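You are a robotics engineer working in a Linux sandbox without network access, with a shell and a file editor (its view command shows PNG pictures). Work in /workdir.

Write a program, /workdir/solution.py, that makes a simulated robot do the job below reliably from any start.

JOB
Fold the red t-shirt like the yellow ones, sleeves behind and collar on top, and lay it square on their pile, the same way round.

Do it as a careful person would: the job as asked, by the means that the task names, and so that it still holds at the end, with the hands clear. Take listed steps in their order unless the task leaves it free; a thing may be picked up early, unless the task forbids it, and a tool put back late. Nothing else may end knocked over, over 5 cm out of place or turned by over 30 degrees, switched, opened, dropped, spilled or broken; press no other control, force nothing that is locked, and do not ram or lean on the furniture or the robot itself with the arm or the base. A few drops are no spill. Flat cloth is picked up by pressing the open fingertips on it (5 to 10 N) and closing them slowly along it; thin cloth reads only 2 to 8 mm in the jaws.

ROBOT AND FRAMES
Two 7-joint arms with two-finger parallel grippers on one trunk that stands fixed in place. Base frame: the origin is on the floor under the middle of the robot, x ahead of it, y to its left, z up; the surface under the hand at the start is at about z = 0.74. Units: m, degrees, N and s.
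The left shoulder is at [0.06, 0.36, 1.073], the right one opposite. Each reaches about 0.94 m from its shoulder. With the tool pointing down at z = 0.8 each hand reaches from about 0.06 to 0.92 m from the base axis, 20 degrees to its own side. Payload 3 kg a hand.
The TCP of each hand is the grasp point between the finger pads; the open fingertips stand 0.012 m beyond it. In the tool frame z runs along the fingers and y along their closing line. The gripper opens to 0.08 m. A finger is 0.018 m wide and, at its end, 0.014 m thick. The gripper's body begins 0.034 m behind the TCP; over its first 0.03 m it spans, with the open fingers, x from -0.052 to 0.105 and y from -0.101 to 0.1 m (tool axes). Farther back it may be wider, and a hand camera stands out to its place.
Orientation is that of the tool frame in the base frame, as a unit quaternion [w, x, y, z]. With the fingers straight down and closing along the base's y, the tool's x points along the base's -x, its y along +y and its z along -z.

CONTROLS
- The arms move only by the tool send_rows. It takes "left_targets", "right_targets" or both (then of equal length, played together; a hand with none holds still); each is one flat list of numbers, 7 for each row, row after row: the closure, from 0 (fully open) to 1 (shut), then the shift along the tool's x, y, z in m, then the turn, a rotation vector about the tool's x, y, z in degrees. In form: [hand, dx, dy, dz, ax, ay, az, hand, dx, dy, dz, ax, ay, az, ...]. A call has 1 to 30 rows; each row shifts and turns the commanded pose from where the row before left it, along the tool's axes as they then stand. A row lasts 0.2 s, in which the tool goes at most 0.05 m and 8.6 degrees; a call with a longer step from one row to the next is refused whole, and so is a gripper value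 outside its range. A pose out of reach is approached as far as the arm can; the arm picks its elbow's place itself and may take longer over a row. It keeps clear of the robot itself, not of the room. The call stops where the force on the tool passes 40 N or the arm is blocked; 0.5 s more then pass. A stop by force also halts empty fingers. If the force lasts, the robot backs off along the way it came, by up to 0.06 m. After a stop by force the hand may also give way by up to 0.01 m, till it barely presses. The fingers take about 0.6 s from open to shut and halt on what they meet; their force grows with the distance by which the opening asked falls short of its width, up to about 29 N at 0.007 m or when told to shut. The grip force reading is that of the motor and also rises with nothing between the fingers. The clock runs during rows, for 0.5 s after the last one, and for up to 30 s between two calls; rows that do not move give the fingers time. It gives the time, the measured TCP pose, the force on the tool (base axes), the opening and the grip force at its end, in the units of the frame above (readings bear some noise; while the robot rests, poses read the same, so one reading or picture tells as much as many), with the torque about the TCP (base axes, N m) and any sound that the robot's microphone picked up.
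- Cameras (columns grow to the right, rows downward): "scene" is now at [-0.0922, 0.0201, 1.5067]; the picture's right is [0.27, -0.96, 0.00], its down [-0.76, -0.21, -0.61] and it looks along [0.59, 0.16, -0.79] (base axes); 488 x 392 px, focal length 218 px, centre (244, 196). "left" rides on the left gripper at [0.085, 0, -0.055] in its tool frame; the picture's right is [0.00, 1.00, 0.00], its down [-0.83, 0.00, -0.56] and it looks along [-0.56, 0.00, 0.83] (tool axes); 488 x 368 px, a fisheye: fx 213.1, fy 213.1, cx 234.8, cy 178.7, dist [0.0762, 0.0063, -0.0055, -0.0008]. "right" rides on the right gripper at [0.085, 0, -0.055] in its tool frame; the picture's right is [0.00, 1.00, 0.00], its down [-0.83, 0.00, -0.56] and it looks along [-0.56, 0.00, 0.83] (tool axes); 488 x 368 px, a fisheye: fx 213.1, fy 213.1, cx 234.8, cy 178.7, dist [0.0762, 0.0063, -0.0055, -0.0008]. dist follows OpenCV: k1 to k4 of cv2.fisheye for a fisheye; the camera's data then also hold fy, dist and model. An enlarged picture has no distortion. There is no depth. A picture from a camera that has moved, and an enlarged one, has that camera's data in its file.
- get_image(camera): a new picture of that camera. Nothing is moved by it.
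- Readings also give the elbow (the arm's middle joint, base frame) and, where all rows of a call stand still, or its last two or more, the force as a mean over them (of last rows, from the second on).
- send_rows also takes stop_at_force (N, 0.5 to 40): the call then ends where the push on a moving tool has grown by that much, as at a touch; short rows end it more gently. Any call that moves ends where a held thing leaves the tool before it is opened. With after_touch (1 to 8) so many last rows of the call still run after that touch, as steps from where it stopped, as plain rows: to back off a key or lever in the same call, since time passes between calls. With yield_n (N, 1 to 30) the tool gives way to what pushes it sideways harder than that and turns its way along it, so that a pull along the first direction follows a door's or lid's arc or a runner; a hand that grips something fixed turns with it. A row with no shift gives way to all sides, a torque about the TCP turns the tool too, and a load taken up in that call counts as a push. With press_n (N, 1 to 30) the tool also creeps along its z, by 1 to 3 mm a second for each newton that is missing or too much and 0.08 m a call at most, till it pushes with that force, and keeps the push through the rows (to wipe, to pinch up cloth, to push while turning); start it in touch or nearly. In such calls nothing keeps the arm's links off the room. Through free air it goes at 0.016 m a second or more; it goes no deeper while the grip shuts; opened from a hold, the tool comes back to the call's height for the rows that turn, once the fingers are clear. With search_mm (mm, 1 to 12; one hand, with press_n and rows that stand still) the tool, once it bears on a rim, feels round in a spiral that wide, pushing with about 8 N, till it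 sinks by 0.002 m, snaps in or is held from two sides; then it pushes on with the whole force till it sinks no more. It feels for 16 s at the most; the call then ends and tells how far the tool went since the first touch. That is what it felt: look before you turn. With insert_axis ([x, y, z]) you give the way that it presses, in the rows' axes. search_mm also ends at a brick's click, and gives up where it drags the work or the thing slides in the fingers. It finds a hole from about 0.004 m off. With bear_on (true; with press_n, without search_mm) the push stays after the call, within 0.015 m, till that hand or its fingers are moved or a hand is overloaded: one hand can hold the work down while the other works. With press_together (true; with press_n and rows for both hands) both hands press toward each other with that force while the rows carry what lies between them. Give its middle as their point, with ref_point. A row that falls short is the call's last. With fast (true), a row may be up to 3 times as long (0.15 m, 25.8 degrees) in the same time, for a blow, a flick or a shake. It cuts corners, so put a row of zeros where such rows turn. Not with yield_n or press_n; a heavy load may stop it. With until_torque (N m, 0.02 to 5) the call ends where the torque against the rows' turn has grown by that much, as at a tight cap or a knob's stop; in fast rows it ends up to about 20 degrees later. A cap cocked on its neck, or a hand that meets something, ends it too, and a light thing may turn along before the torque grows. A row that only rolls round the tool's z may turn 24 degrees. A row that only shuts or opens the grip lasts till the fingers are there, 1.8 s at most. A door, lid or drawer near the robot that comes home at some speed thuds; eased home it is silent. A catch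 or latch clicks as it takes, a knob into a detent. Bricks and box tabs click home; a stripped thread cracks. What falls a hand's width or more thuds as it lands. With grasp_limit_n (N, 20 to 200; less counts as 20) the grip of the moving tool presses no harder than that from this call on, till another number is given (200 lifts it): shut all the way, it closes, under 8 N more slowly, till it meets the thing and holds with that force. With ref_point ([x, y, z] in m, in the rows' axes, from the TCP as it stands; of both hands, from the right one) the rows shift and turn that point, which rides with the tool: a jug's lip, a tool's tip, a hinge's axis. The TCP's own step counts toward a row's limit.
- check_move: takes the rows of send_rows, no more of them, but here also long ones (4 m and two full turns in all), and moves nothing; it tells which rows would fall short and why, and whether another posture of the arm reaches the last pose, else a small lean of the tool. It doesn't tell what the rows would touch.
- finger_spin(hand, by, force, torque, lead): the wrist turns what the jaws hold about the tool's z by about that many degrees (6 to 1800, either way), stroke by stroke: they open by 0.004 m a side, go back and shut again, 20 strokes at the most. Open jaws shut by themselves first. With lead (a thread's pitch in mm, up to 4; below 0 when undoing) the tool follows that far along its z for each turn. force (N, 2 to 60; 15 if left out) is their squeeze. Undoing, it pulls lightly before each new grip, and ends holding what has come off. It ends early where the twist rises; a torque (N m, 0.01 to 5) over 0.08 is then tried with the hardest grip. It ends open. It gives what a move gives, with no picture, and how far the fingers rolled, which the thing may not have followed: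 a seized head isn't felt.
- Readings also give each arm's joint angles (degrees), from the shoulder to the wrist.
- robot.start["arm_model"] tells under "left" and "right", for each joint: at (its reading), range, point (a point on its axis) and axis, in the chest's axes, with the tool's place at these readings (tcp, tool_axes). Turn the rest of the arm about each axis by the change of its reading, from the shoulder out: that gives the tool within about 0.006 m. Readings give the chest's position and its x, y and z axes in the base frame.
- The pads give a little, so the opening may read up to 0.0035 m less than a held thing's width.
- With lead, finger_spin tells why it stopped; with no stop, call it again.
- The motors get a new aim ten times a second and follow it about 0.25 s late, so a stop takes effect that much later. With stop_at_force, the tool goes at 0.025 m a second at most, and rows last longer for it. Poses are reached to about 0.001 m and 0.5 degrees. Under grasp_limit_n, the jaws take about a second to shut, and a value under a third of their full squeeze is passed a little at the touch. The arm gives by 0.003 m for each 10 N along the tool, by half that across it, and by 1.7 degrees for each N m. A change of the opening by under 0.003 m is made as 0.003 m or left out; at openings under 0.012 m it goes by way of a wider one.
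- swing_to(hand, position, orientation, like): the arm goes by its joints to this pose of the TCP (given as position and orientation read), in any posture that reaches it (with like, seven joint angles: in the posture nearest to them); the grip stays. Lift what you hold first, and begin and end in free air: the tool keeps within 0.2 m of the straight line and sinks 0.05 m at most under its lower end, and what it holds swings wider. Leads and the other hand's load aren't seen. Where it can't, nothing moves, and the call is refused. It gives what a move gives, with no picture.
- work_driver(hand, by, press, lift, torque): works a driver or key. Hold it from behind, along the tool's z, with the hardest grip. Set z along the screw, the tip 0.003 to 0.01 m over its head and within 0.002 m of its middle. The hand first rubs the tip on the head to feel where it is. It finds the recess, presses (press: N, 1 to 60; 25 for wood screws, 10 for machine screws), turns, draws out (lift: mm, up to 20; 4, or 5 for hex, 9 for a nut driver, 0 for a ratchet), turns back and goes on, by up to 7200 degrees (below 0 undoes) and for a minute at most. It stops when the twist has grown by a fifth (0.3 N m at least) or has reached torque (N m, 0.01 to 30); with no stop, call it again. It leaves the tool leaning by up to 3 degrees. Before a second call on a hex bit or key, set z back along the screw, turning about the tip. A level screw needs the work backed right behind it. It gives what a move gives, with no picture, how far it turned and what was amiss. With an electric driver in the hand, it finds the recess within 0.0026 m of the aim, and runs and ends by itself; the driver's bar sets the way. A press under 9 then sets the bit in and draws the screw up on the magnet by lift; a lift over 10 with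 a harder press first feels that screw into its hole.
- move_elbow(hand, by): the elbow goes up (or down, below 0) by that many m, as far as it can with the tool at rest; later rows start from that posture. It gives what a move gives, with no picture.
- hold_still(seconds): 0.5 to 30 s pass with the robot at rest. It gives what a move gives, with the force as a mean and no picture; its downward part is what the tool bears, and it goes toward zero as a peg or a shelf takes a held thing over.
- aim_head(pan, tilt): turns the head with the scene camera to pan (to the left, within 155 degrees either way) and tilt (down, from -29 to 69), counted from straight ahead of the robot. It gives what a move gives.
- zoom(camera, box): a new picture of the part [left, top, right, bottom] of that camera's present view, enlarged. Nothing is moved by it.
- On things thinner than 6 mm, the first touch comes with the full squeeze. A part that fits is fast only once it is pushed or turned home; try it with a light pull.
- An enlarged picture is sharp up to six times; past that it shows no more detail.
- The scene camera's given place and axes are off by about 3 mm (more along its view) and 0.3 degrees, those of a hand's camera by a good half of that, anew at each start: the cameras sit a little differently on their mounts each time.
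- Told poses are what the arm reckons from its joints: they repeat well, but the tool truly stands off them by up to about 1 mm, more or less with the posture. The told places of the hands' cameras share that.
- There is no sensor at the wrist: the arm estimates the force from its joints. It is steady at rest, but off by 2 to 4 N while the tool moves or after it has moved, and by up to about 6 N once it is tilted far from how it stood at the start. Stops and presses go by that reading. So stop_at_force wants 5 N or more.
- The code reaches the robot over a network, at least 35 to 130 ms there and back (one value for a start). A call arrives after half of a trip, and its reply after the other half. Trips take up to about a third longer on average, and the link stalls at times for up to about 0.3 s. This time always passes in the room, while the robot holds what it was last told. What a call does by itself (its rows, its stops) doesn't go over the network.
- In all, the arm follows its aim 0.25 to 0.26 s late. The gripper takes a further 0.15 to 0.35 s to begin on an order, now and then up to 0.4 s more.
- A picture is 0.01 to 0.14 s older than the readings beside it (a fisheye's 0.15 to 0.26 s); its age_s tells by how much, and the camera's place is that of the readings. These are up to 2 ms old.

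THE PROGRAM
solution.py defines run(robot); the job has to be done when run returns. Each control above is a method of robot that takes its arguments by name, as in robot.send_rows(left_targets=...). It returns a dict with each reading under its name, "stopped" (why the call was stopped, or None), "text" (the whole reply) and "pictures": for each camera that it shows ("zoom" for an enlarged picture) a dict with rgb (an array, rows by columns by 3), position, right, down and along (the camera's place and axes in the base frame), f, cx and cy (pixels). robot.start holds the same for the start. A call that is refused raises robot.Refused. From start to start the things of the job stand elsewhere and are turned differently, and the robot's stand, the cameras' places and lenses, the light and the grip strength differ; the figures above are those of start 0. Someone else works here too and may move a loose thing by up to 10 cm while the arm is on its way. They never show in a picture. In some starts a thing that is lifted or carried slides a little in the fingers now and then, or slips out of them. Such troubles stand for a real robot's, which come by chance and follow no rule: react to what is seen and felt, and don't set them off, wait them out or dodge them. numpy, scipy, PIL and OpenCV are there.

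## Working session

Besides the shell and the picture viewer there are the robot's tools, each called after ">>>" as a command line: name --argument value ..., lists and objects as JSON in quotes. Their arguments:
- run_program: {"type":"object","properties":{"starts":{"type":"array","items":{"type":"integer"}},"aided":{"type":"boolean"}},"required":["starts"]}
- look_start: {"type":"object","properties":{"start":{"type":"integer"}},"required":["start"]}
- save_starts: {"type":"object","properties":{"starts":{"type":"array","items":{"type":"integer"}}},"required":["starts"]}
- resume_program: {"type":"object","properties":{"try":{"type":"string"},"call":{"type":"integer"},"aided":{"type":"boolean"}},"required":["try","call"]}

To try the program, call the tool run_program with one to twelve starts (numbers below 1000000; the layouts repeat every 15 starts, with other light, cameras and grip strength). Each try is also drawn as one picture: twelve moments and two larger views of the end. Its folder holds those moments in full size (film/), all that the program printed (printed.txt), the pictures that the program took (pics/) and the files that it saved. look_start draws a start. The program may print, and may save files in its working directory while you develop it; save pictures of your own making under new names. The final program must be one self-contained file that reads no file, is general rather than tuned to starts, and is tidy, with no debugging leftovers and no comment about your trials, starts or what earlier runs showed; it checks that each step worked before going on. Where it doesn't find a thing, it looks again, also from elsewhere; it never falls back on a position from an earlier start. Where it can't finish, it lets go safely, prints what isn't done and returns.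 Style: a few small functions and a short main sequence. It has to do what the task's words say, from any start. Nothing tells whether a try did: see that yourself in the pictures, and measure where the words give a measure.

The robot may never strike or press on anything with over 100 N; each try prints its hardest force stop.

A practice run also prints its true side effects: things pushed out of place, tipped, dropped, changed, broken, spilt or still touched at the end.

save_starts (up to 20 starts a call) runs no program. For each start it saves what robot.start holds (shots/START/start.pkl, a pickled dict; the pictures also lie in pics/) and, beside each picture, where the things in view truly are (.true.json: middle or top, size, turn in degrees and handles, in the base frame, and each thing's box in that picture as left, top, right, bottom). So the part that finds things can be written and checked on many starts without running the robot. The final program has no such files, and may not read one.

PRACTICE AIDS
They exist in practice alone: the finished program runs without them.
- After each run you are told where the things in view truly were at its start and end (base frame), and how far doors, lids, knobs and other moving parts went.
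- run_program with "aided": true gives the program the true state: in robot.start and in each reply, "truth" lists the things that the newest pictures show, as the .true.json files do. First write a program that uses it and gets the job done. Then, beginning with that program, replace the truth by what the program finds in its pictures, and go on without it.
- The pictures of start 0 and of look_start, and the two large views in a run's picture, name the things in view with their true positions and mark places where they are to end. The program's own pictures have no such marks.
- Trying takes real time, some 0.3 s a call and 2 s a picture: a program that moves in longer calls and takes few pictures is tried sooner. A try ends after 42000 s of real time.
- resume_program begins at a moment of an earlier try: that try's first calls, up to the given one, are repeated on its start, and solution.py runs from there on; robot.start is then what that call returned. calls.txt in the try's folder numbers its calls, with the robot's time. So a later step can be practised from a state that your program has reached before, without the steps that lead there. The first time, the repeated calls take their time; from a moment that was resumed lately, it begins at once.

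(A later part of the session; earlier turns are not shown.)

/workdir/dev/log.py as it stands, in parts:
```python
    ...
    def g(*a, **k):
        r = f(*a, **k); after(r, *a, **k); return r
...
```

```bash
cd /workdir; sed -n 318,352p dev/main.py; cat dev/fake.py; cat dev/chk.py; ls runs/023_start101 runs/023_start101/pics | head -100
```

```text
def edge_shift(picture, shape, xy, height, half, slack=0.025):
    """How far a hand's camera shows the cloth near xy to lie from its outline; None if it doesn't fit."""
    red, seen = plan_view(picture, "red", xy, half, height)
    ignored = cv2.dilate(plan_view(picture, "yellow", xy, half, height)[0].astype(np.uint8), np.ones((7, 7), np.uint8))
    votes = np.where(red, 1, -1) * (seen & (ignored == 0))
    expected = np.full(np.add(red.shape, round(2000 * slack)), -1, np.float32)
    cv2.fillPoly(expected, [np.round((shape.points - xy + half + slack) * 1000).astype(np.int32)], 1)
    fits = cv2.matchTemplate(expected, votes.astype(np.float32), cv2.TM_CCORR) / max(np.count_nonzero(votes), 1)
    ticks = slack - np.arange(len(fits)) / 1000
    shifts = np.dstack(np.meshgrid(ticks, ticks)).reshape(-1, 2)
    best = np.argmax(fits.ravel() - 0.1 / half ** 2 * (shifts ** 2).sum(1))
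    return shifts[best] if fits.flat[best] > 0.8 and abs(shifts[best]).max() < slack - 0.002 else None


def see_pile(arms, xy, height):
    """The pile's shape; its rounded edges are widest a little below its top."""
    return by_collar(look_down(arms, xy, "yellow", height - 0.01))


def survey_pile(arms):
    """Feel how high the pile is, and see its shape from above."""
    xy = find(arms, "yellow", 0.03).mean(0)
    for _ in range(3):
        xy = look_down(arms, xy, "yellow", 0.03).mean(0)
        above = Pose(xy, 0.105, 0, easy_lean("right", xy, 0), 0.03)
        arms.move({"right": [above]})
        arms.move({"right": [above._replace(height=FINGERTIP)]}, step=0.0015, stop_at_force=6)
        height = arms.pose("right").height - FINGERTIP
        arms.move({"right": [above]})
        pile = see_pile(arms, xy, height)
        if 0.008 < height < 0.085 and np.linalg.norm(pile.middle - xy) < 0.05:
            return pile, height
    raise NotDone("the top of the pile was not felt")


"""Kinematic stand-in: checks row limits and the program's flow on drawn outlines."""
import sys,pickle,json,os,copy,numpy as np,cv2
from scipy.spatial.transform import Rotation as Rot
def u2(d): return np.array([np.cos(np.radians(d)),np.sin(np.radians(d))])
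HALF=[(0,.1665),(.26,.1665),(.247,.203),(.337,.256),(.432,.068),(.447,.053),(.43,0)]
FOLD=[(0,.09),(.425,.09),(.432,.068),(.447,.053),(.43,0)]
def both(l,r): return np.array(l+[(u,-v) for u,v in r[::-1]])
B=[(-.113,.09),(.092,.09),(.098,.068),(.113,.053),(.098,0)]; B=both(B,B)
def yaw_of(R): x=R.apply([0,1,0]); return np.degrees(np.arctan2(x[1],x[0]))
class Fake:
    class Refused(Exception): pass
    def __init__(s,i,aided=True):
        s.start=pickle.load(open(f'/workdir/shots/{i}/start.pkl','rb'))
        s.T=json.load(open(f'/workdir/shots/{i}/pics/000_scene.true.json'))['things']; s.start['truth']=s.T
        c=np.array(s.T[0]['own_corners']); s.o=(c[0]+c[1])[:2]/2; d=np.array(s.T[0]['neck'][:2])-s.o; s.yaw=np.degrees(np.arctan2(d[1],d[0]))
        s.r={k:v for k,v in s.start.items() if k not in('pictures','arm_model')}; s.stage=0; s.t=0; s.calls=0; s.Y=max(s.T[1:3],key=lambda t:t['centre'][2])
        s.P={h:np.array(s.r[h+'_position']) for h in('left','right')}
        s.R={h:Rot.from_quat(np.roll(s.r[h+'_orientation'],-1)) for h in s.P}; s.c={h:0 for h in s.P}; s.trace=[]; s.where={}; s.bad={}; s.span={h:[9,0] for h in s.P}
        s.start['pictures']={n:s.render(s.cam(n)) for n in ('scene','left','right')}
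    def polys(s):
        M=np.array([u2(s.yaw),u2(s.yaw+90)]); Y=s.Y; MY=np.array([u2(Y['yaw']+90),u2(Y['yaw']+180)])
        out=[(B@MY+Y['centre'][:2],0.782,(190,152,62))]
        if s.stage<3: p=[both(HALF,HALF),both(FOLD,HALF),both(FOLD,FOLD)][s.stage]@M+s.o; z=0.743
        else: p=B@M+s.o; z=0.79 if np.linalg.norm(s.o-Y['centre'][:2])<0.1 else 0.748
        return out+[(p,z,(160,62,52))]
    def cam(s,n):
        c={k:v for k,v in s.start['pictures'][n].items()}
        if n!='scene':
            R=s.R[n]; c.update(position=s.P[n]+R.apply([0.085,0,-0.055]),right=R.apply([0,1,0]),down=R.apply([-0.827,0,-0.562]),along=R.apply([-0.562,0,0.827]))
        return c
    def render(s,c):
        h,w=c['rgb'].shape[:2]; X,Y=np.meshgrid(np.arange(w),np.arange(h)); x=(X-c['cx'])/c['f']; y=(Y-c['cy'])/c['f']; z=np.ones_like(x)
        if 'dist' in c:
            td=np.hypot(x,y)+1e-9; th=td.copy(); k=c['dist']
            for _ in range(8): th=np.minimum(td/(1+k[0]*th**2+k[1]*th**4+k[2]*th**6+k[3]*th**8),1.5)
            x,y,z=x/td*np.sin(th),y/td*np.sin(th),np.cos(th)
        D=x[...,None]*c['right']+y[...,None]*c['down']+z[...,None]*c['along']; im=np.empty((h,w,3),np.uint8); im[:]=(170,126,78)
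        for p,zz,col in s.polys():
            t=(zz-c['position'][2])/np.minimum(D[...,2],-1e-3); W=c['position'][:2]+t[...,None]*D[...,:2]
            g=np.zeros((2000,2000),np.uint8); cv2.fillPoly(g,[np.round((p+1)*1000).astype(np.int32)],1)
            m=cv2.remap(g,((W[...,0]+1)*1000).astype(np.float32),((W[...,1]+1)*1000).astype(np.float32),cv2.INTER_NEAREST)>0
            im[m]=col
        c['rgb']=im; return c
    def links(s,h):
        z=s.R[h].apply([0,0,1]); S=np.array([0.06,0.36 if h=='left' else -0.36,1.073]); a=s.P[h]-0.207*z; d=a-S; d-=z*(d@z); W=a-0.088*d/np.linalg.norm(d)
        e=W-S; L=min(np.linalg.norm(e),0.718); e/=np.linalg.norm(e); n=np.array([0,0,1])-e*e[2]; n/=np.linalg.norm(n); x=(L*L+0.3266**2-0.3928**2)/(2*L)
        E=S+e*x+n*np.sqrt(max(0.3266**2-x*x,0)); t=np.linspace(0,1,12)[:,None]; k=np.cross([0,0,1],e); k/=np.linalg.norm(k)
        return np.vstack([E+(W-E)*t,W+k*(0.08*t-0.02)]),s.P[h]-z*(0.1+0.17*t)
    def gap(s):
        (a,b),(c,d)=s.links('left'),s.links('right'); f=lambda p,q:np.linalg.norm(p[:,None]-q[None],axis=2).min()
        return min(f(a,d),f(b,c),f(a,c))
    def reply(s,**k):
        s.calls+=1
        for h in s.P:
            s.r[h+'_position']=list(s.P[h]); s.r[h+'_orientation']=list(np.roll(s.R[h].as_quat(),1)); s.r[h+'_width']=max(0.08*(1-s.c[h]),0.003); s.r[h+'_grip_force']=25.0*(s.c[h]>0.99)
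        s.r['time']=round(s.t,1); return {**s.r,'stopped':None,'pictures':{},'truth':s.T,**k}
    def get_image(s,camera): return s.reply(pictures={camera:s.render(s.cam(camera))})
    def zoom(s,camera,box):
        c=s.cam(camera); c.pop('dist',None); k=0.9*min(488/(box[2]-box[0]),392/(box[3]-box[1])); assert k>0
        c.update(f=c['f']*k,cx=(c['cx']-(box[0]+box[2])/2)*k+244,cy=(c['cy']-(box[1]+box[3])/2)*k+196,rgb=np.zeros((392,488,3)))
        return s.reply(pictures={'zoom':s.render(c)})
    def hold_still(s,seconds): s.t+=seconds; return s.reply()
    def aim_head(s,pan,tilt): return s.reply()
    def swing_to(s,hand,position,orientation,like): s.P[hand]=np.array(position); s.R[hand]=Rot.from_quat(np.roll(orientation,-1)); return s.reply()
    def send_rows(s,left_targets=None,right_targets=None,fast=False,**kw):
        rows={h:np.reshape(t,(-1,7)) for h,t in(('left',left_targets),('right',right_targets)) if t is not None}
        n={len(r) for r in rows.values()}; assert len(n)==1; n=n.pop(); assert 1<=n<=30; opened=False
        for i in range(n):
            for h,r in rows.items():
                c,d,a=r[i,0],r[i,1:4],r[i,4:]; k=3 if fast else 1
                assert 0<=c<=1,c; assert np.linalg.norm(d)<=0.05*k,(h,i,d); assert np.linalg.norm(a)<=8.6*k,(h,i,a)
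                p,y=s.P[h][:2],yaw_of(s.R[h]); s.P[h]=s.P[h]+s.R[h].apply(d); s.R[h]=s.R[h]*Rot.from_rotvec(a,degrees=True)
                if ('press_n' in kw and c<1e-6) or (s.stage>=3 and 'press_n' not in kw and c>0.99):
                    t=(yaw_of(s.R[h])-y+180)%360-180; s.o=s.P[h][:2]+(s.o-p)@np.array([u2(t),u2(t+90)]); s.yaw+=t
                if s.c[h]>0.99 and c<0.99:
                    opened=True; s.at=np.mean([s.P[x][:2] for x in rows],0)
                s.c[h]=c
                if h==list(rows)[-1]:
                    g=s.gap(); k=(s.stage,'X','gap',True)
                    if g<0.15: s.bad[k]=min(s.bad.get(k,g),g)
                    if g<0.135 and '-g' in sys.argv and s.bad[k]==g: s.where[k[0]]=(round(g,3),s.calls,i,n,list(rows),np.round(s.P['left'],2).tolist(),np.round(s.P['right'],2).tolist())
                w=np.linalg.norm((s.P[h]+s.R[h].apply([0,0,-0.21]))[:2]-[0.06,0.36 if h=='left' else -0.36]); s.span[h]=[min(s.span[h][0],w),max(s.span[h][1],w)]
                if (w<0.335 or w>0.77) and s.t>6: k=(s.stage,h[0],'shut' if c>.99 else 'open',w>.5); s.bad[k]=(max if w>.5 else min)(s.bad.get(k,w),round(w,2))
                if 'stop_at_force' in kw and s.P[h][2]<0.795: return s.reply(stopped='touch')
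            s.t+=0.2; s.trace.append((s.t,{h:(s.P[h].copy(),s.R[h]) for h in s.P}))
        if opened and s.stage==2: s.o=s.at+0.085*u2(s.yaw); s.yaw+=180
        s.stage+=opened; s.t+=0.6; return s.reply()
if __name__=='__main__':
    os.chdir('/tmp'); src=open('/workdir/solution.py').read(); verbose='-v' in sys.argv
    for a in sys.argv[1:]:
        if a[0]=='-': continue
        open('log.txt','w').close(); g={}; exec(src,g); r=Fake(int(a)); g['run'](r)
        print('==',a,'time',round(r.t),'calls',r.calls,'stage',r.stage,' '.join(f'{k[0]}{k[1]}-{k[2]}:{v:.2f}' for k,v in r.bad.items()),'end off',np.round(r.o-r.Y['centre'][:2],3),round((r.yaw-r.Y['yaw']-90+180)%360-180,1))
        for k,v in r.where.items(): print('     ',k,v)
        if verbose: print(''.join(l for l in open('log.txt') if l[0] not in ' ['))
import json,cv2,numpy as np,glob,pickle
exec(open('/workdir/dev/main.py').read())
np.set_printoptions(precision=3,suppress=True)
def load(f):
    c=json.load(open(f[:-4]+'.json')); c={k:(np.array(v) if isinstance(v,list) else v) for k,v in c.items()}
    c['rgb']=cv2.imread(f)[...,::-1].copy(); return c
runs/023_start101:
calls.txt
end.npy
film
film.png
log.txt
pics
printed.txt
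solution.py

runs/023_start101/pics:
000_left.json
000_left.png
000_right.json
000_right.png
000_scene.json
000_scene.png
001_scene.json
001_scene.png
002_zoom.json
002_zoom.png
004_right.json
004_right.png
005_zoom.json
005_zoom.png
012_right.json
012_right.png
013_zoom.json
013_zoom.png
017_scene.json
017_scene.png
018_zoom.json
018_zoom.png
020_left.json
020_left.png
021_right.json
021_right.png
031_scene.json
031_scene.png
032_zoom.json
032_zoom.png
034_right.json
034_right.png
035_left.json
035_left.png
045_scene.json
045_scene.png
046_zoom.json
046_zoom.png
047_scene.json
047_scene.png
049_left.json
049_left.png
050_right.json
050_right.png
054_zoom.json
054_zoom.png
055_zoom.json
055_zoom.png
058_scene.json
058_scene.png
059_zoom.json
059_zoom.png
066_scene.json
066_scene.png
067_zoom.json
067_zoom.png
069_right.json
069_right.png
070_zoom.json
070_zoom.png
071_right.json
071_right.png
074_right.json
074_right.png
075_zoom.json
075_zoom.png
084_right.json
084_right.png
085_zoom.json
085_zoom.png
086_right.json
086_right.png
088_right.json
088_right.png
089_zoom.json
089_zoom.png
092_right.json
092_right.png
095_zoom.json
095_zoom.png
100_right.json
100_right.png
101_zoom.json
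101_zoom.png
102_right.json
102_right.png
106_zoom.json
106_zoom.png
```

```bash
cd /workdir; cat runs/023_start101/log.txt | cut -c1-260; cat runs/023_start101/printed.txt
```

```text
layout 11 [([0.439, -0.442, 0.771], -31.0), ([0.447, -0.44, 0.75], -34.0)]
  [2.0 6s n=6 ] R [ 0.484 -0.428  1.01 ] w=80.0 g=0 Fz=0.4 q=[-2, -1, -5, 126, -3, 79, -6] 
  [3.5 12s n=4 ] R [ 0.438 -0.44   0.846] w=30.4 g=0 Fz=0.3 q=[-4, 1, -7, 158, 0, 20, -12] 
  [10.1 25s n=30 ] R [ 0.439 -0.44   0.801] w=30.4 g=0 Fz=1.1 q=[-5, 11, -5, 157, 5, 11, -15] 
  [12.2 33s n=30 ] R [ 0.439 -0.44   0.793] w=30.4 g=0 Fz=1.5 q=[-5, 12, -4, 156, 6, 10, -16] FAILED stopped in row 8 (right hand): the force on the tool changed by as much as was asked; the  'time: 12.2\nleft_position: [0.6288, 0.2563, 1.0122]\nleft_orientati
  [13.4 38s n=2 ] R [ 0.438 -0.44   0.845] w=30.4 g=0 Fz=0.1 q=[-3, 1, -7, 158, 1, 19, -12] 
  [14.7 42s n=4 ] R [ 0.487 -0.44   1.011] w=79.7 g=0 Fz=0.3 q=[-2, 0, -6, 125, -3, 79, -7] 
pile mid=[ 0.4368 -0.4386] yaw=-31.1 L=0.221 W=0.182 notch 0.01 height 0.0407
  [16.1 48s n=3 ] L [0.62 0.32 1.01] w=80.0 g=0 Fz=0.7 q=[1, 6, 3, 120, 0, 53, 4] 
  [18.4 54s n=5 ] R [ 0.62  -0.321  1.009] w=79.7 g=0 Fz=0.3 q=[4, 6, 0, 120, 0, 53, 4] 
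  [23.3 68s n=17 ] L [0.622 0.238 0.788] w=33.0 g=0 Fz=-0.1 q=[8, 33, 3, 115, 4, 37, 32] | R [0.316 0.204 0.789] w=32.6 g=0 Fz=0.5 q=[50, 38, 15, 110, -17, 33, 85] 
shift [ 0.001 -0.003]
shift [-0.004  0.   ]
  [24.5 82s n=2 ] L [0.623 0.234 0.761] w=33.0 g=0 Fz=-1.1 q=[8, 37, 3, 114, 4, 34, 32] | R [0.313 0.203 0.761] w=32.6 g=0 Fz=0.0 q=[51, 41, 14, 109, -18, 31, 86] 
  [28.0 216s n=13 press] L [0.629 0.221 0.756] w=3.5 g=33 Fz=9.9 q=[9, 39, 3, 112, 4, 35, 33] | R [0.311 0.19  0.755] w=2.6 g=9 Fz=6.4 q=[51, 40, 13, 112, -18, 29, 86] 
pinch (0.006, 0.033, 0.003, 7) {'left': (3.5, 33, [7.0, 3.0]), 'right': (2.6, 9, [0.0, -0.0])} 
  [31.9 330s n=16 ] L [0.598 0.019 0.772] w=3.5 g=33 Fz=1.7 q=[20, 45, 13, 98, -15, 46, 0] | R [0.302 0.125 0.773] w=2.6 g=9 Fz=1.4 q=[47, 31, 14, 126, -18, 23, 84] 
  [34.5 383s n=7 ] L [ 0.572 -0.011  0.807] w=20.5 g=0 Fz=0.4 q=[22, 40, 14, 100, -13, 48, 3] | R [0.296 0.085 0.808] w=19.5 g=0 Fz=-0.7 q=[43, 22, 16, 135, -15, 23, 81] 
flap 1 ['left', 'right']
  [37.0 393s n=10 ] L [0.621 0.32  1.011] w=20.5 g=0 Fz=-0.2 q=[0, 6, 4, 119, 0, 54, 4] 
  [40.2 399s n=13 ] R [ 0.621 -0.318  1.011] w=19.5 g=0 Fz=0.2 q=[5, 6, -1, 120, 0, 54, 3] 
  [44.1 409s n=16 ] R [ 0.557 -0.193  0.787] w=33.0 g=0 Fz=0.7 q=[15, 27, 2, 128, 11, 29, 48] | L [ 0.278 -0.07   0.786] w=32.3 g=0 Fz=0.0 q=[39, 24, 19, 138, -25, 19, 72] 
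shift [-0.001 -0.003]
shift [-0.002 -0.005]
  [45.2 419s n=2 ] R [ 0.555 -0.195  0.762] w=33.0 g=0 Fz=0.3 q=[15, 30, 2, 127, 11, 26, 47] | L [ 0.274 -0.074  0.761] w=32.3 g=0 Fz=-0.2 q=[42, 28, 16, 136, -27, 17, 74] 
  [48.8 510s n=13 press] R [ 0.564 -0.184  0.756] w=3.5 g=33 Fz=5.1 q=[15, 33, 2, 124, 11, 27, 48] | L [ 0.277 -0.062  0.755] w=3.8 g=22 Fz=7.3 q=[41, 28, 15, 138, -28, 15, 74] 
pinch (0.006, 0.033, 0.003, 7) {'right': (3.5, 33, [6.0, -5.0]), 'left': (3.8, 22, [0.0, -0.0])} 
  [52.6 630s n=16 ] R [0.599 0.026 0.775] w=3.5 g=33 Fz=1.4 q=[25, 48, 10, 91, -7, 49, 18] | L [0.29  0.022 0.773] w=3.8 g=23 Fz=1.5 q=[34, 19, 15, 151, -28, 11, 66] 
  [55.7 704s n=7 ] R [0.585 0.064 0.809] w=20.5 g=0 Fz=0.9 q=[28, 46, 11, 89, -7, 53, 21] | L [0.298 0.061 0.809] w=19.8 g=0 Fz=0.0 q=[22, 10, 24, 158, -18, 13, 54] 
flap -1 ['right', 'left']
  [59.0 713s n=10 ] R [ 0.621 -0.318  1.01 ] w=20.5 g=0 Fz=0.4 q=[3, 6, 0, 120, 0, 53, 4] 
  [62.3 720s n=12 ] L [0.62  0.319 1.013] w=19.8 g=0 Fz=0.7 q=[-4, 6, 9, 120, -1, 54, 5] 
strip mid=[0.4938 0.0433] yaw=-9.7 L=0.442 W=0.184 widths [0.1766 0.1808 0.1786 0.1766 0.1774] neck off -0.012
true strip small red  {'centre': [0.502, 0.036, 0.747], 'corners': [[0.262, -0.011, 0.752], [0.679, -0.085, 0.751], [0.707, 0.089, 0.751], [0.289, 0.161, 0.753]], 'top_z': 0.771, 'own_corners': [[0.279, 0.044, 0.766], [0.283, 0.111, 0.752], [0.615, -0.014, 0.7
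true strip folded yel {'centre': [0.439, -0.442, 0.771], 'yaw': -121.0}
true strip folded yel {'centre': [0.447, -0.44, 0.75], 'yaw': -124.0}
  [67.2 733s n=17 ] L [0.684 0.081 0.791] w=44.2 g=0 Fz=-1.5 q=[3, 50, 23, 90, -16, 47, -68] | R [ 0.663 -0.059  0.791] w=42.2 g=0 Fz=0.7 q=[10, 46, 16, 95, -7, 41, -52] 
shift [ 0.002 -0.008]
shift [ 0.001 -0.009]
  [68.3 747s n=2 ] L [0.687 0.073 0.763] w=44.2 g=0 Fz=-0.2 q=[4, 54, 22, 86, -16, 46, -68] | R [ 0.666 -0.066  0.763] w=42.2 g=0 Fz=1.1 q=[10, 49, 15, 93, -8, 40, -53] 
  [72.8 886s n=14 press] L [0.668 0.074 0.756] w=6.1 g=19 Fz=9.1 q=[4, 52, 22, 92, -17, 42, -67] | R [ 0.647 -0.062  0.756] w=4.8 g=33 Fz=8.3 q=[10, 48, 16, 98, -8, 36, -51] 
pinch (0.006, 0.044, 0.005, 9) {'left': (6.1, 19, [6.0, 4.0]), 'right': (4.8, 33, [4.0, -6.0])} 
  [76.5 1037s n=11 ] L [0.706 0.066 0.872] w=5.1 g=34 Fz=1.4 q=[4, 40, 23, 95, -17, 40, -65] | R [ 0.682 -0.07   0.876] w=4.5 g=33 Fz=0.7 q=[13, 34, 12, 102, -11, 35, -47] 
  [79.6 1163s n=12 ] L [0.455 0.11  0.782] w=5.1 g=33 Fz=1.6 q=[4, 24, 22, 142, -17, 14, -57] | R [ 0.427 -0.026  0.78 ] w=4.5 g=33 Fz=0.1 q=[23, 25, 15, 138, -12, 13, -31] 
  [86.5 1398s n=7 ] L [0.396 0.12  0.816] w=20.2 g=0 Fz=0.8 q=[-3, 12, 33, 154, -10, 13, -59] | R [ 0.368 -0.016  0.816] w=20.5 g=0 Fz=-0.1 q=[25, 16, 19, 146, -9, 14, -27] 
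fold_over None
  [90.5 1434s n=17 ] L [0.62 0.32 1.01] w=20.2 g=0 Fz=2.0 q=[-24, 7, 29, 120, -4, 53, 7] 
  [94.0 1442s n=14 ] R [ 0.619 -0.319  1.011] w=20.5 g=0 Fz=0.6 q=[-4, 5, 8, 120, -1, 53, 5] 
  [96.5 1449s n=9 ] R [0.533 0.044 0.99 ] w=80.0 g=0 Fz=1.2 q=[18, 31, 21, 86, 4, 83, 38] 
bundle mid=[0.4841 0.045 ] yaw=170.5 L=0.241 W=0.201 from above mid=[0.4722 0.0442] yaw=169.5 L=0.237 W=0.200
true folded small red  {'centre': [0.488, 0.038, 0.753], 'corners': [[0.367, -0.029, 0.764], [0.568, -0.06, 0.766], [0.602, 0.114, 0.751], [0.419, 0.15, 0.753]], 'top_z': 0.777, 'own_corners': [[0.405, 0.037, 0.754], [0.412, 0.097, 0.749], [0.442, 0.015, 0.76]
  [100.2 1461s n=11 ] R [ 0.489 -0.438  1.009] w=80.0 g=0 Fz=2.0 q=[-10, 0, 1, 125, -3, 79, -7] 
  [106.3 1504s n=23 ] R [0.485 0.044 0.776] w=80.0 g=0 Fz=1.2 q=[21, 37, 20, 116, -25, 30, -93] 
  [113.0 1784s n=30 press] R [ 0.669 -0.222  0.763] w=80.0 g=0 Fz=8.4 q=[16, 41, -4, 108, 6, 30, -19] 
  [116.7 1932s n=16 press] R [ 0.753 -0.416  0.762] w=80.0 g=0 Fz=9.3 q=[11, 52, -19, 89, 23, 41, 33] 
  [117.7 1963s n=2 ] R [ 0.752 -0.417  0.846] w=80.0 g=0 Fz=0.0 q=[13, 43, -21, 91, 20, 48, 34] 
slid [0.4841 0.045 ] to [ 0.752  -0.4167] -205.6 made (array([ 0.7532, -0.4158]), np.float64(-205.54126181274918))
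  [119.8 1972s n=8 ] R [ 0.76  -0.415  0.993] w=80.0 g=0 Fz=0.0 q=[5, 41, -14, 67, 8, 83, -8] 
seen mid=[ 0.7638 -0.417 ] yaw=-34.9 L=0.234 W=0.201 about -35 square False
true staged small red  {'centre': [0.753, -0.409, 0.752], 'corners': [[0.618, -0.432, 0.75], [0.804, -0.534, 0.769], [0.893, -0.395, 0.761], [0.721, -0.287, 0.764]], 'top_z': 0.775, 'own_corners': [[0.829, -0.442, 0.753], [0.798, -0.494, 0.749], [0.806, -0.408
true staged folded yel {'centre': [0.439, -0.442, 0.771], 'yaw': -121.0}
true staged folded yel {'centre': [0.447, -0.44, 0.75], 'yaw': -124.0}
  [122.8 1982s n=7 ] R [ 0.488 -0.439  1.009] w=80.0 g=0 Fz=2.4 q=[8, 0, -17, 125, -3, 79, -7] 
  [126.7 1992s n=12 ] R [ 0.648 -0.436  0.793] w=50.6 g=0 Fz=1.4 q=[2, 40, -16, 103, 38, 57, 21] 
shift [ 0.001 -0.001]
  [127.7 2011s n=2 ] R [ 0.648 -0.438  0.766] w=50.6 g=0 Fz=0.9 q=[1, 43, -15, 102, 40, 56, 19] 
  [132.5 2170s n=15 press] R [ 0.666 -0.423  0.761] w=8.3 g=6 Fz=9.4 q=[1, 45, -14, 98, 40, 56, 22] 
pinch (-0.006, 0.05, 0.008, 9) {'right': (8.3, 6, [8.0, -24.0])} 
  [137.5 2320s n=22 ] R [ 0.33  -0.458  0.807] w=8.0 g=4 Fz=3.8 q=[1, 5, -25, 160, 24, 39, 9] 
  [139.9 2371s n=7 ] R [ 0.292 -0.483  0.866] w=29.8 g=0 Fz=0.0 q=[-5, -12, -29, 165, 4, 49, 19] 
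towed (array([ 0.4275, -0.4456]), np.float64(3.9473826086546353)) from mid=[ 0.7638 -0.417 ] yaw=-34.9 L=0.234 W=0.201 to mid=[ 0.4383 -0.4393] yaw=-31.0 L=0.221 W=0.182
  [142.2 2375s n=9 ] R [ 0.479 -0.446  1.03 ] w=80.0 g=0 Fz=-0.3 q=[8, -3, -17, 125, -4, 82, -7] 
on pile mid=[ 0.4396 -0.4357] yaw=-33.7 L=0.231 W=0.205
true end small red  {'centre': [0.428, -0.432, 0.793], 'corners': [[0.297, -0.456, 0.797], [0.471, -0.568, 0.794], [0.565, -0.423, 0.811], [0.391, -0.314, 0.806]], 'top_z': 0.817, 'own_corners': [[0.509, -0.46, 0.793], [0.479, -0.512, 0.79], [0.479, -0.43, 0.7
true end folded yel {'centre': [0.439, -0.443, 0.771], 'yaw': -121.0}
true end folded yel {'centre': [0.447, -0.44, 0.75], 'yaw': -124.0}
seen mid=[ 0.4396 -0.4357] yaw=-33.7 L=0.231 W=0.205 about -31 square True
  [144.2 2381s n=2 ] L [0.619 0.32  1.01 ] w=20.2 g=0 Fz=1.4 q=[-24, 6, 29, 120, -4, 53, 7] 
  [146.0 2385s n=6 ] R [ 0.62  -0.319  1.01 ] w=80.0 g=0 Fz=1.2 q=[14, 6, -10, 120, 1, 53, 3] 
```

```bash
cd /workdir; cat > /tmp/g.py <<'E'
import cv2,numpy as np,sys
rows=[]
for d,fs in (('023_start101',['018','032','046','067','070','101']),):
    ims=[]
    for f in fs:
        im=cv2.imread(f'/workdir/runs/{d}/pics/{f}_zoom.png'); k=min(640/im.shape[1],520/im.shape[0]); im=cv2.resize(im,None,fx=k,fy=k,interpolation=cv2.INTER_CUBIC)
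        c=np.zeros((520,640,3),np.uint8); c[:im.shape[0],:im.shape[1]]=im; ims.append(c)
cv2.imwrite('/tmp/g.png',np.vstack([np.hstack(ims[:3]),np.hstack(ims[3:])]))
E
python3 /tmp/g.py
```

```text
(no output)
```

View /tmp/g.png

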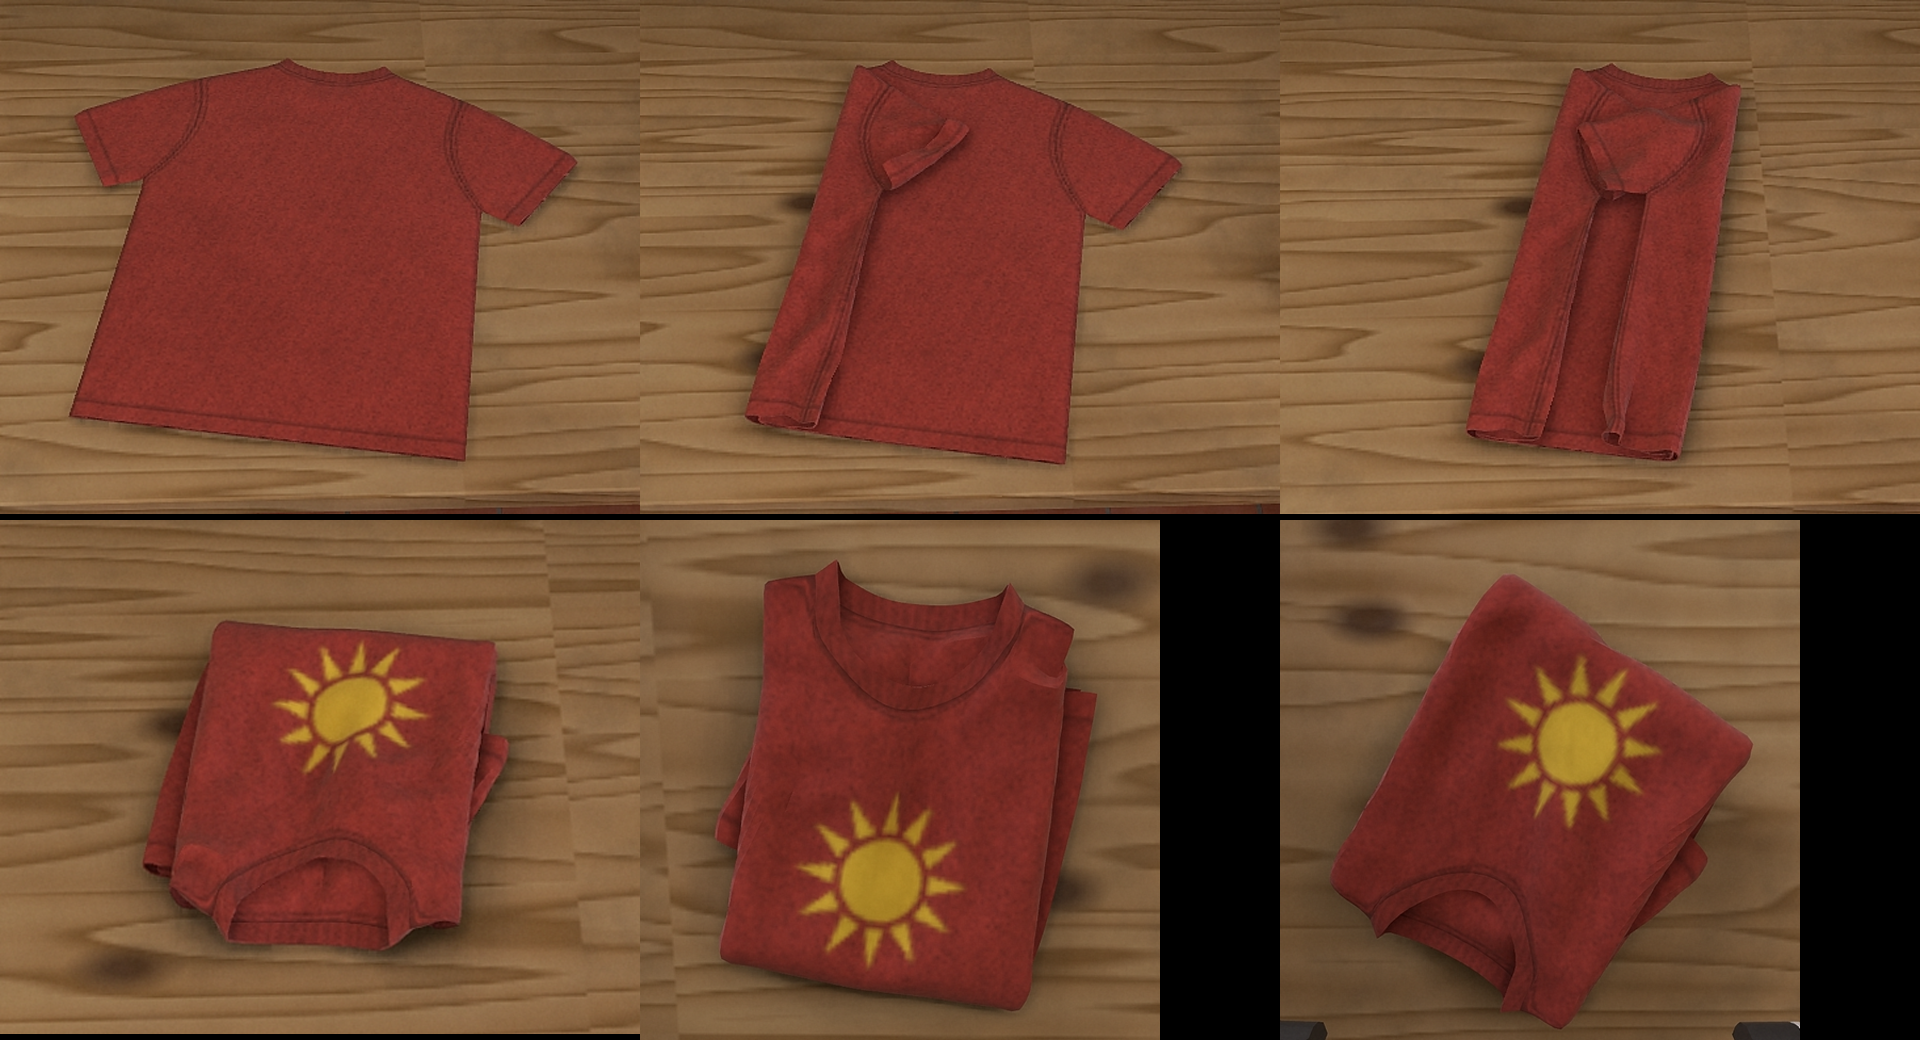

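```bash
cd /workdir; cat /tmp/f.py; cat dev/mk.sh; ls dev; python3 dev/ends.py 023
```

```text
import sys,glob,json,cv2,numpy as np
ims=[]
for d in sorted(glob.glob(f'/workdir/runs/{sys.argv[1]}*')):
    fs=sorted(glob.glob(d+'/pics/*_zoom.png')); Z=[(f,json.load(open(f[:-4]+'.json'))['position'][2]) for f in fs]
    k=[i for i,(f,z) in enumerate(Z) if z>1.4][-2]
    for f,z in Z[k:k+2]:
        im=cv2.imread(f); kk=min(330/im.shape[1],300/im.shape[0]); im=cv2.resize(im,None,fx=kk,fy=kk,interpolation=cv2.INTER_AREA); c=np.zeros((300,330,3),np.uint8); c[:im.shape[0],:im.shape[1]]=im; cv2.putText(c,d[-7:],(4,16),0,0.55,(255,255,255),1); ims.append(c)
cv2.imwrite('/tmp/u.png',np.vstack([np.hstack(ims[i:i+6]) for i in range(0,len(ims),6)]))
#!/bin/bash
# mk.sh xfile 'dict(...)'
cd /workdir; (cat dev/main.py dev/log.py dev/x0.py dev/$1.py; echo "VAR = $2") > solution.py; python3 -m py_compile solution.py; date
chk.py
col.py
e1.py
e2.py
e3.py
e4.py
ends.py
fake.py
fk.py
grips.py
lib.py
log.py
m1.py
main.py
main_008.py
main_009.py
main_014.py
many.py
mk.sh
rect.py
see.py
sh.py
sheet.py
t1.py
tr.py
v5.py
v6.py
v7.py
v8.py
v9.py
x0.py
x1.py
x2.py
x3.py
x4.py
zs.py
23_start100 edges fold/collar/right/left [ -2   2 -13  -1] size [234. 201.] yaw -5.1
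23_start101 edges fold/collar/right/left [-6 -3  1 15] size [232. 203.] yaw -2.7
23_start102 edges fold/collar/right/left [0 1 6 6] size [231. 188.] yaw -2.3
23_start105 edges fold/collar/right/left [-4 -4 -3  7] size [228. 199.] yaw 0.6
23_start119 edges fold/collar/right/left [ -5   2 -12  -3] size [236. 197.] yaw -2.8
23_start120 edges fold/collar/right/left [-4 -3 -2  3] size [230. 194.] yaw -2.7
23_start134 edges fold/collar/right/left [ -8  -2 -11   1] size [235. 201.] yaw 1.9
23_start149 edges fold/collar/right/left [-2  2 -7  0] size [233. 196.] yaw -1.7
023_start91 edges fold/collar/right/left [ -3   6 -11  -3] size [238. 198.] yaw -5.4
023_start93 edges fold/collar/right/left [ 1  1 -3  5] size [230. 197.] yaw -3.3
023_start95 edges fold/collar/right/left [-1  2 -7  4] size [232. 200.] yaw -2.6
023_start99 edges fold/collar/right/left [ 0  0 -8  2] size [229. 199.] yaw -2.5
```

View /tmp/s.png

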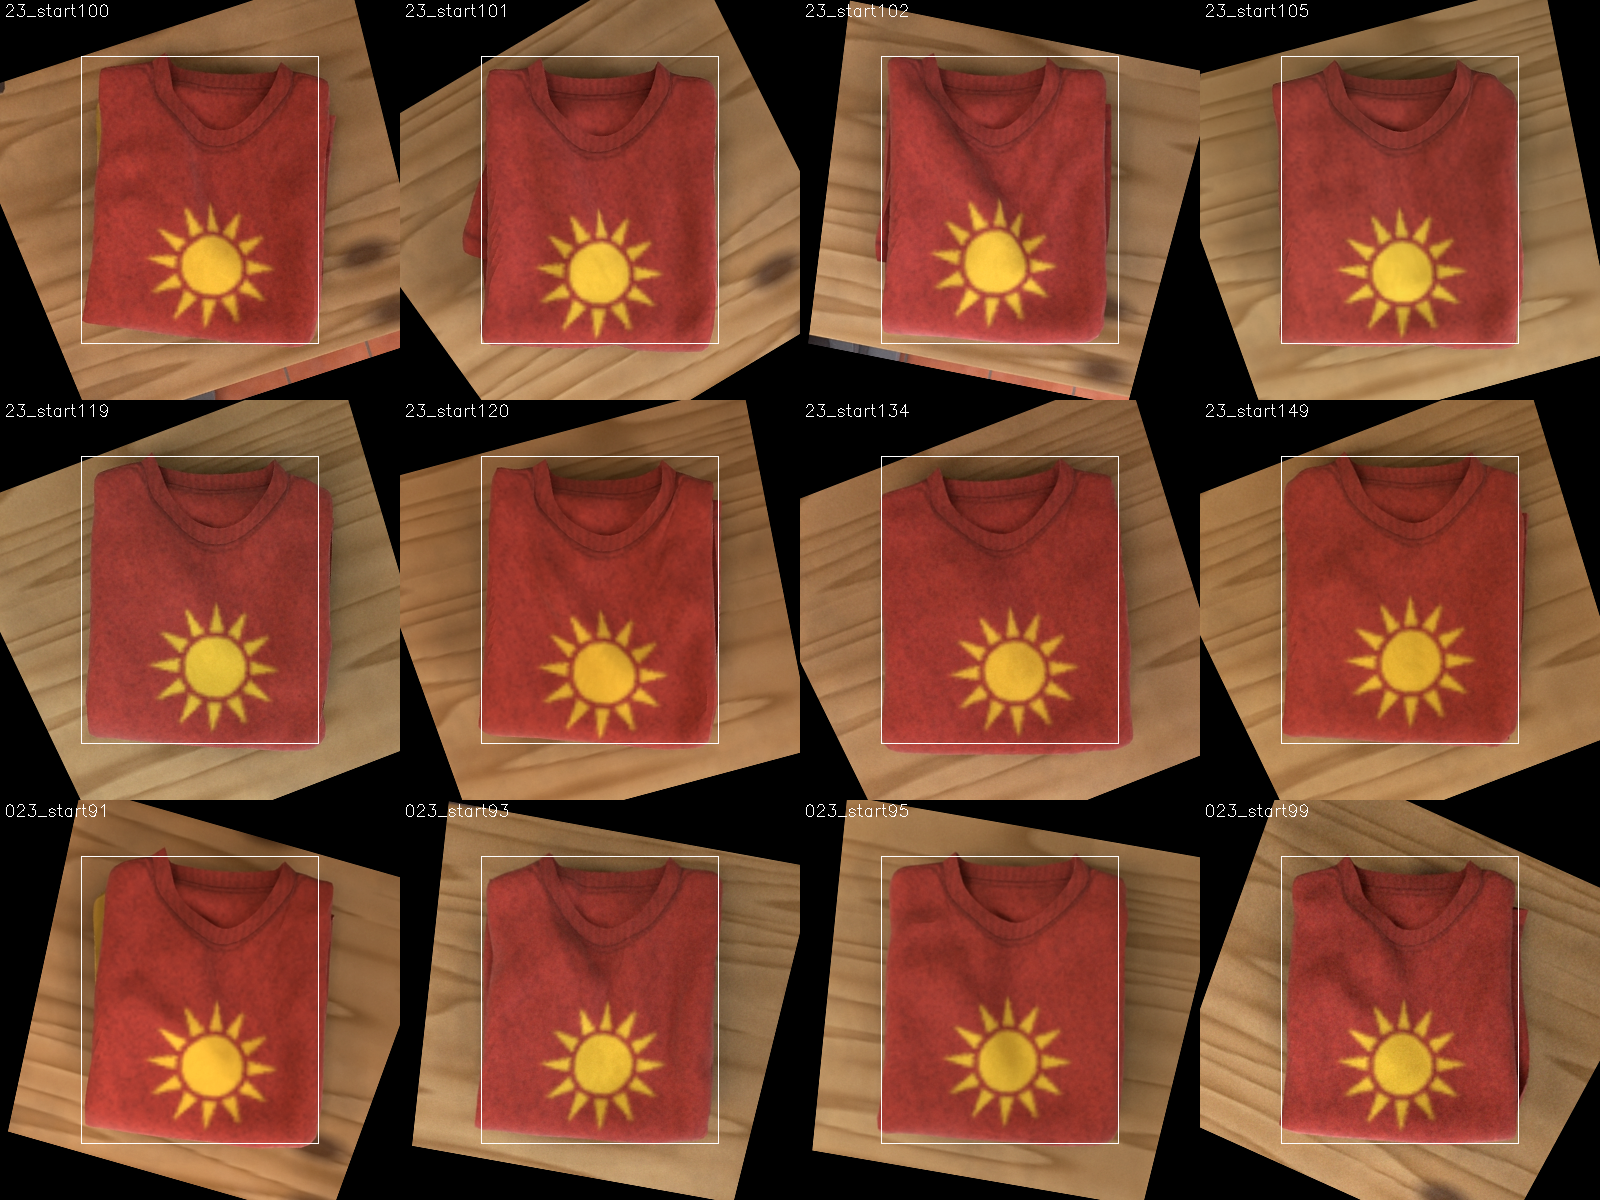

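```bash
cd /workdir; python3 /tmp/f.py 023; for d in runs/023*; do echo $d $(grep '^strip' $d/log.txt | cut -c1-140); done
```

```text
runs/023_start100 strip mid=[ 0.5251 -0.0023] yaw=-2.0 L=0.443 W=0.184 widths [0.1762 0.1782 0.1833 0.1811 0.1793] neck off 0.012
runs/023_start101 strip mid=[0.4938 0.0433] yaw=-9.7 L=0.442 W=0.184 widths [0.1766 0.1808 0.1786 0.1766 0.1774] neck off -0.012
runs/023_start102 strip mid=[0.5914 0.0653] yaw=1.5 L=0.448 W=0.178 widths [0.1692 0.1732 0.1771 0.1742 0.1702] neck off -0.001
runs/023_start105 strip mid=[0.5194 0.0836] yaw=7.0 L=0.444 W=0.187 widths [0.1791 0.1841 0.1848 0.1857 0.1862] neck off 0.01
runs/023_start119 strip mid=[0.5063 0.0377] yaw=-1.7 L=0.447 W=0.188 widths [0.1791 0.1823 0.1862 0.1871 0.1853] neck off 0.011
runs/023_start120 strip mid=[0.5207 0.0912] yaw=6.9 L=0.446 W=0.186 widths [0.1746 0.1797 0.1842 0.1819 0.1798] neck off -0.002
runs/023_start134 strip mid=[0.5088 0.0257] yaw=-2.0 L=0.445 W=0.190 widths [0.1743 0.1802 0.188 0.1873 0.1873] neck off 0.013
runs/023_start149 strip mid=[0.5021 0.035 ] yaw=-1.7 L=0.443 W=0.185 widths [0.1771 0.1803 0.1832 0.1791 0.1822] neck off 0.015
runs/023_start91 strip mid=[0.472 0.0291] yaw=-7.6 L=0.441 W=0.186 widths [0.1768 0.1788 0.1844 0.1815 0.1814] neck off 0.009
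runs/023_start93 strip mid=[0.4874 0.027 ] yaw=9.0 L=0.442 W=0.188 widths [0.1713 0.1792 0.1826 0.1784 0.1803] neck off 0.015
runs/023_start95 strip mid=[ 0.5102 -0.0293] yaw=5.1 L=0.444 W=0.187 widths [0.1785 0.1831 0.1842 0.1823 0.1829] neck off 0.015
runs/023_start99 strip mid=[ 0.5209 -0.0953] yaw=-0.8 L=0.446 W=0.184 widths [0.1791 0.1791 0.1811 0.1771 0.1791] neck off -0.001
```

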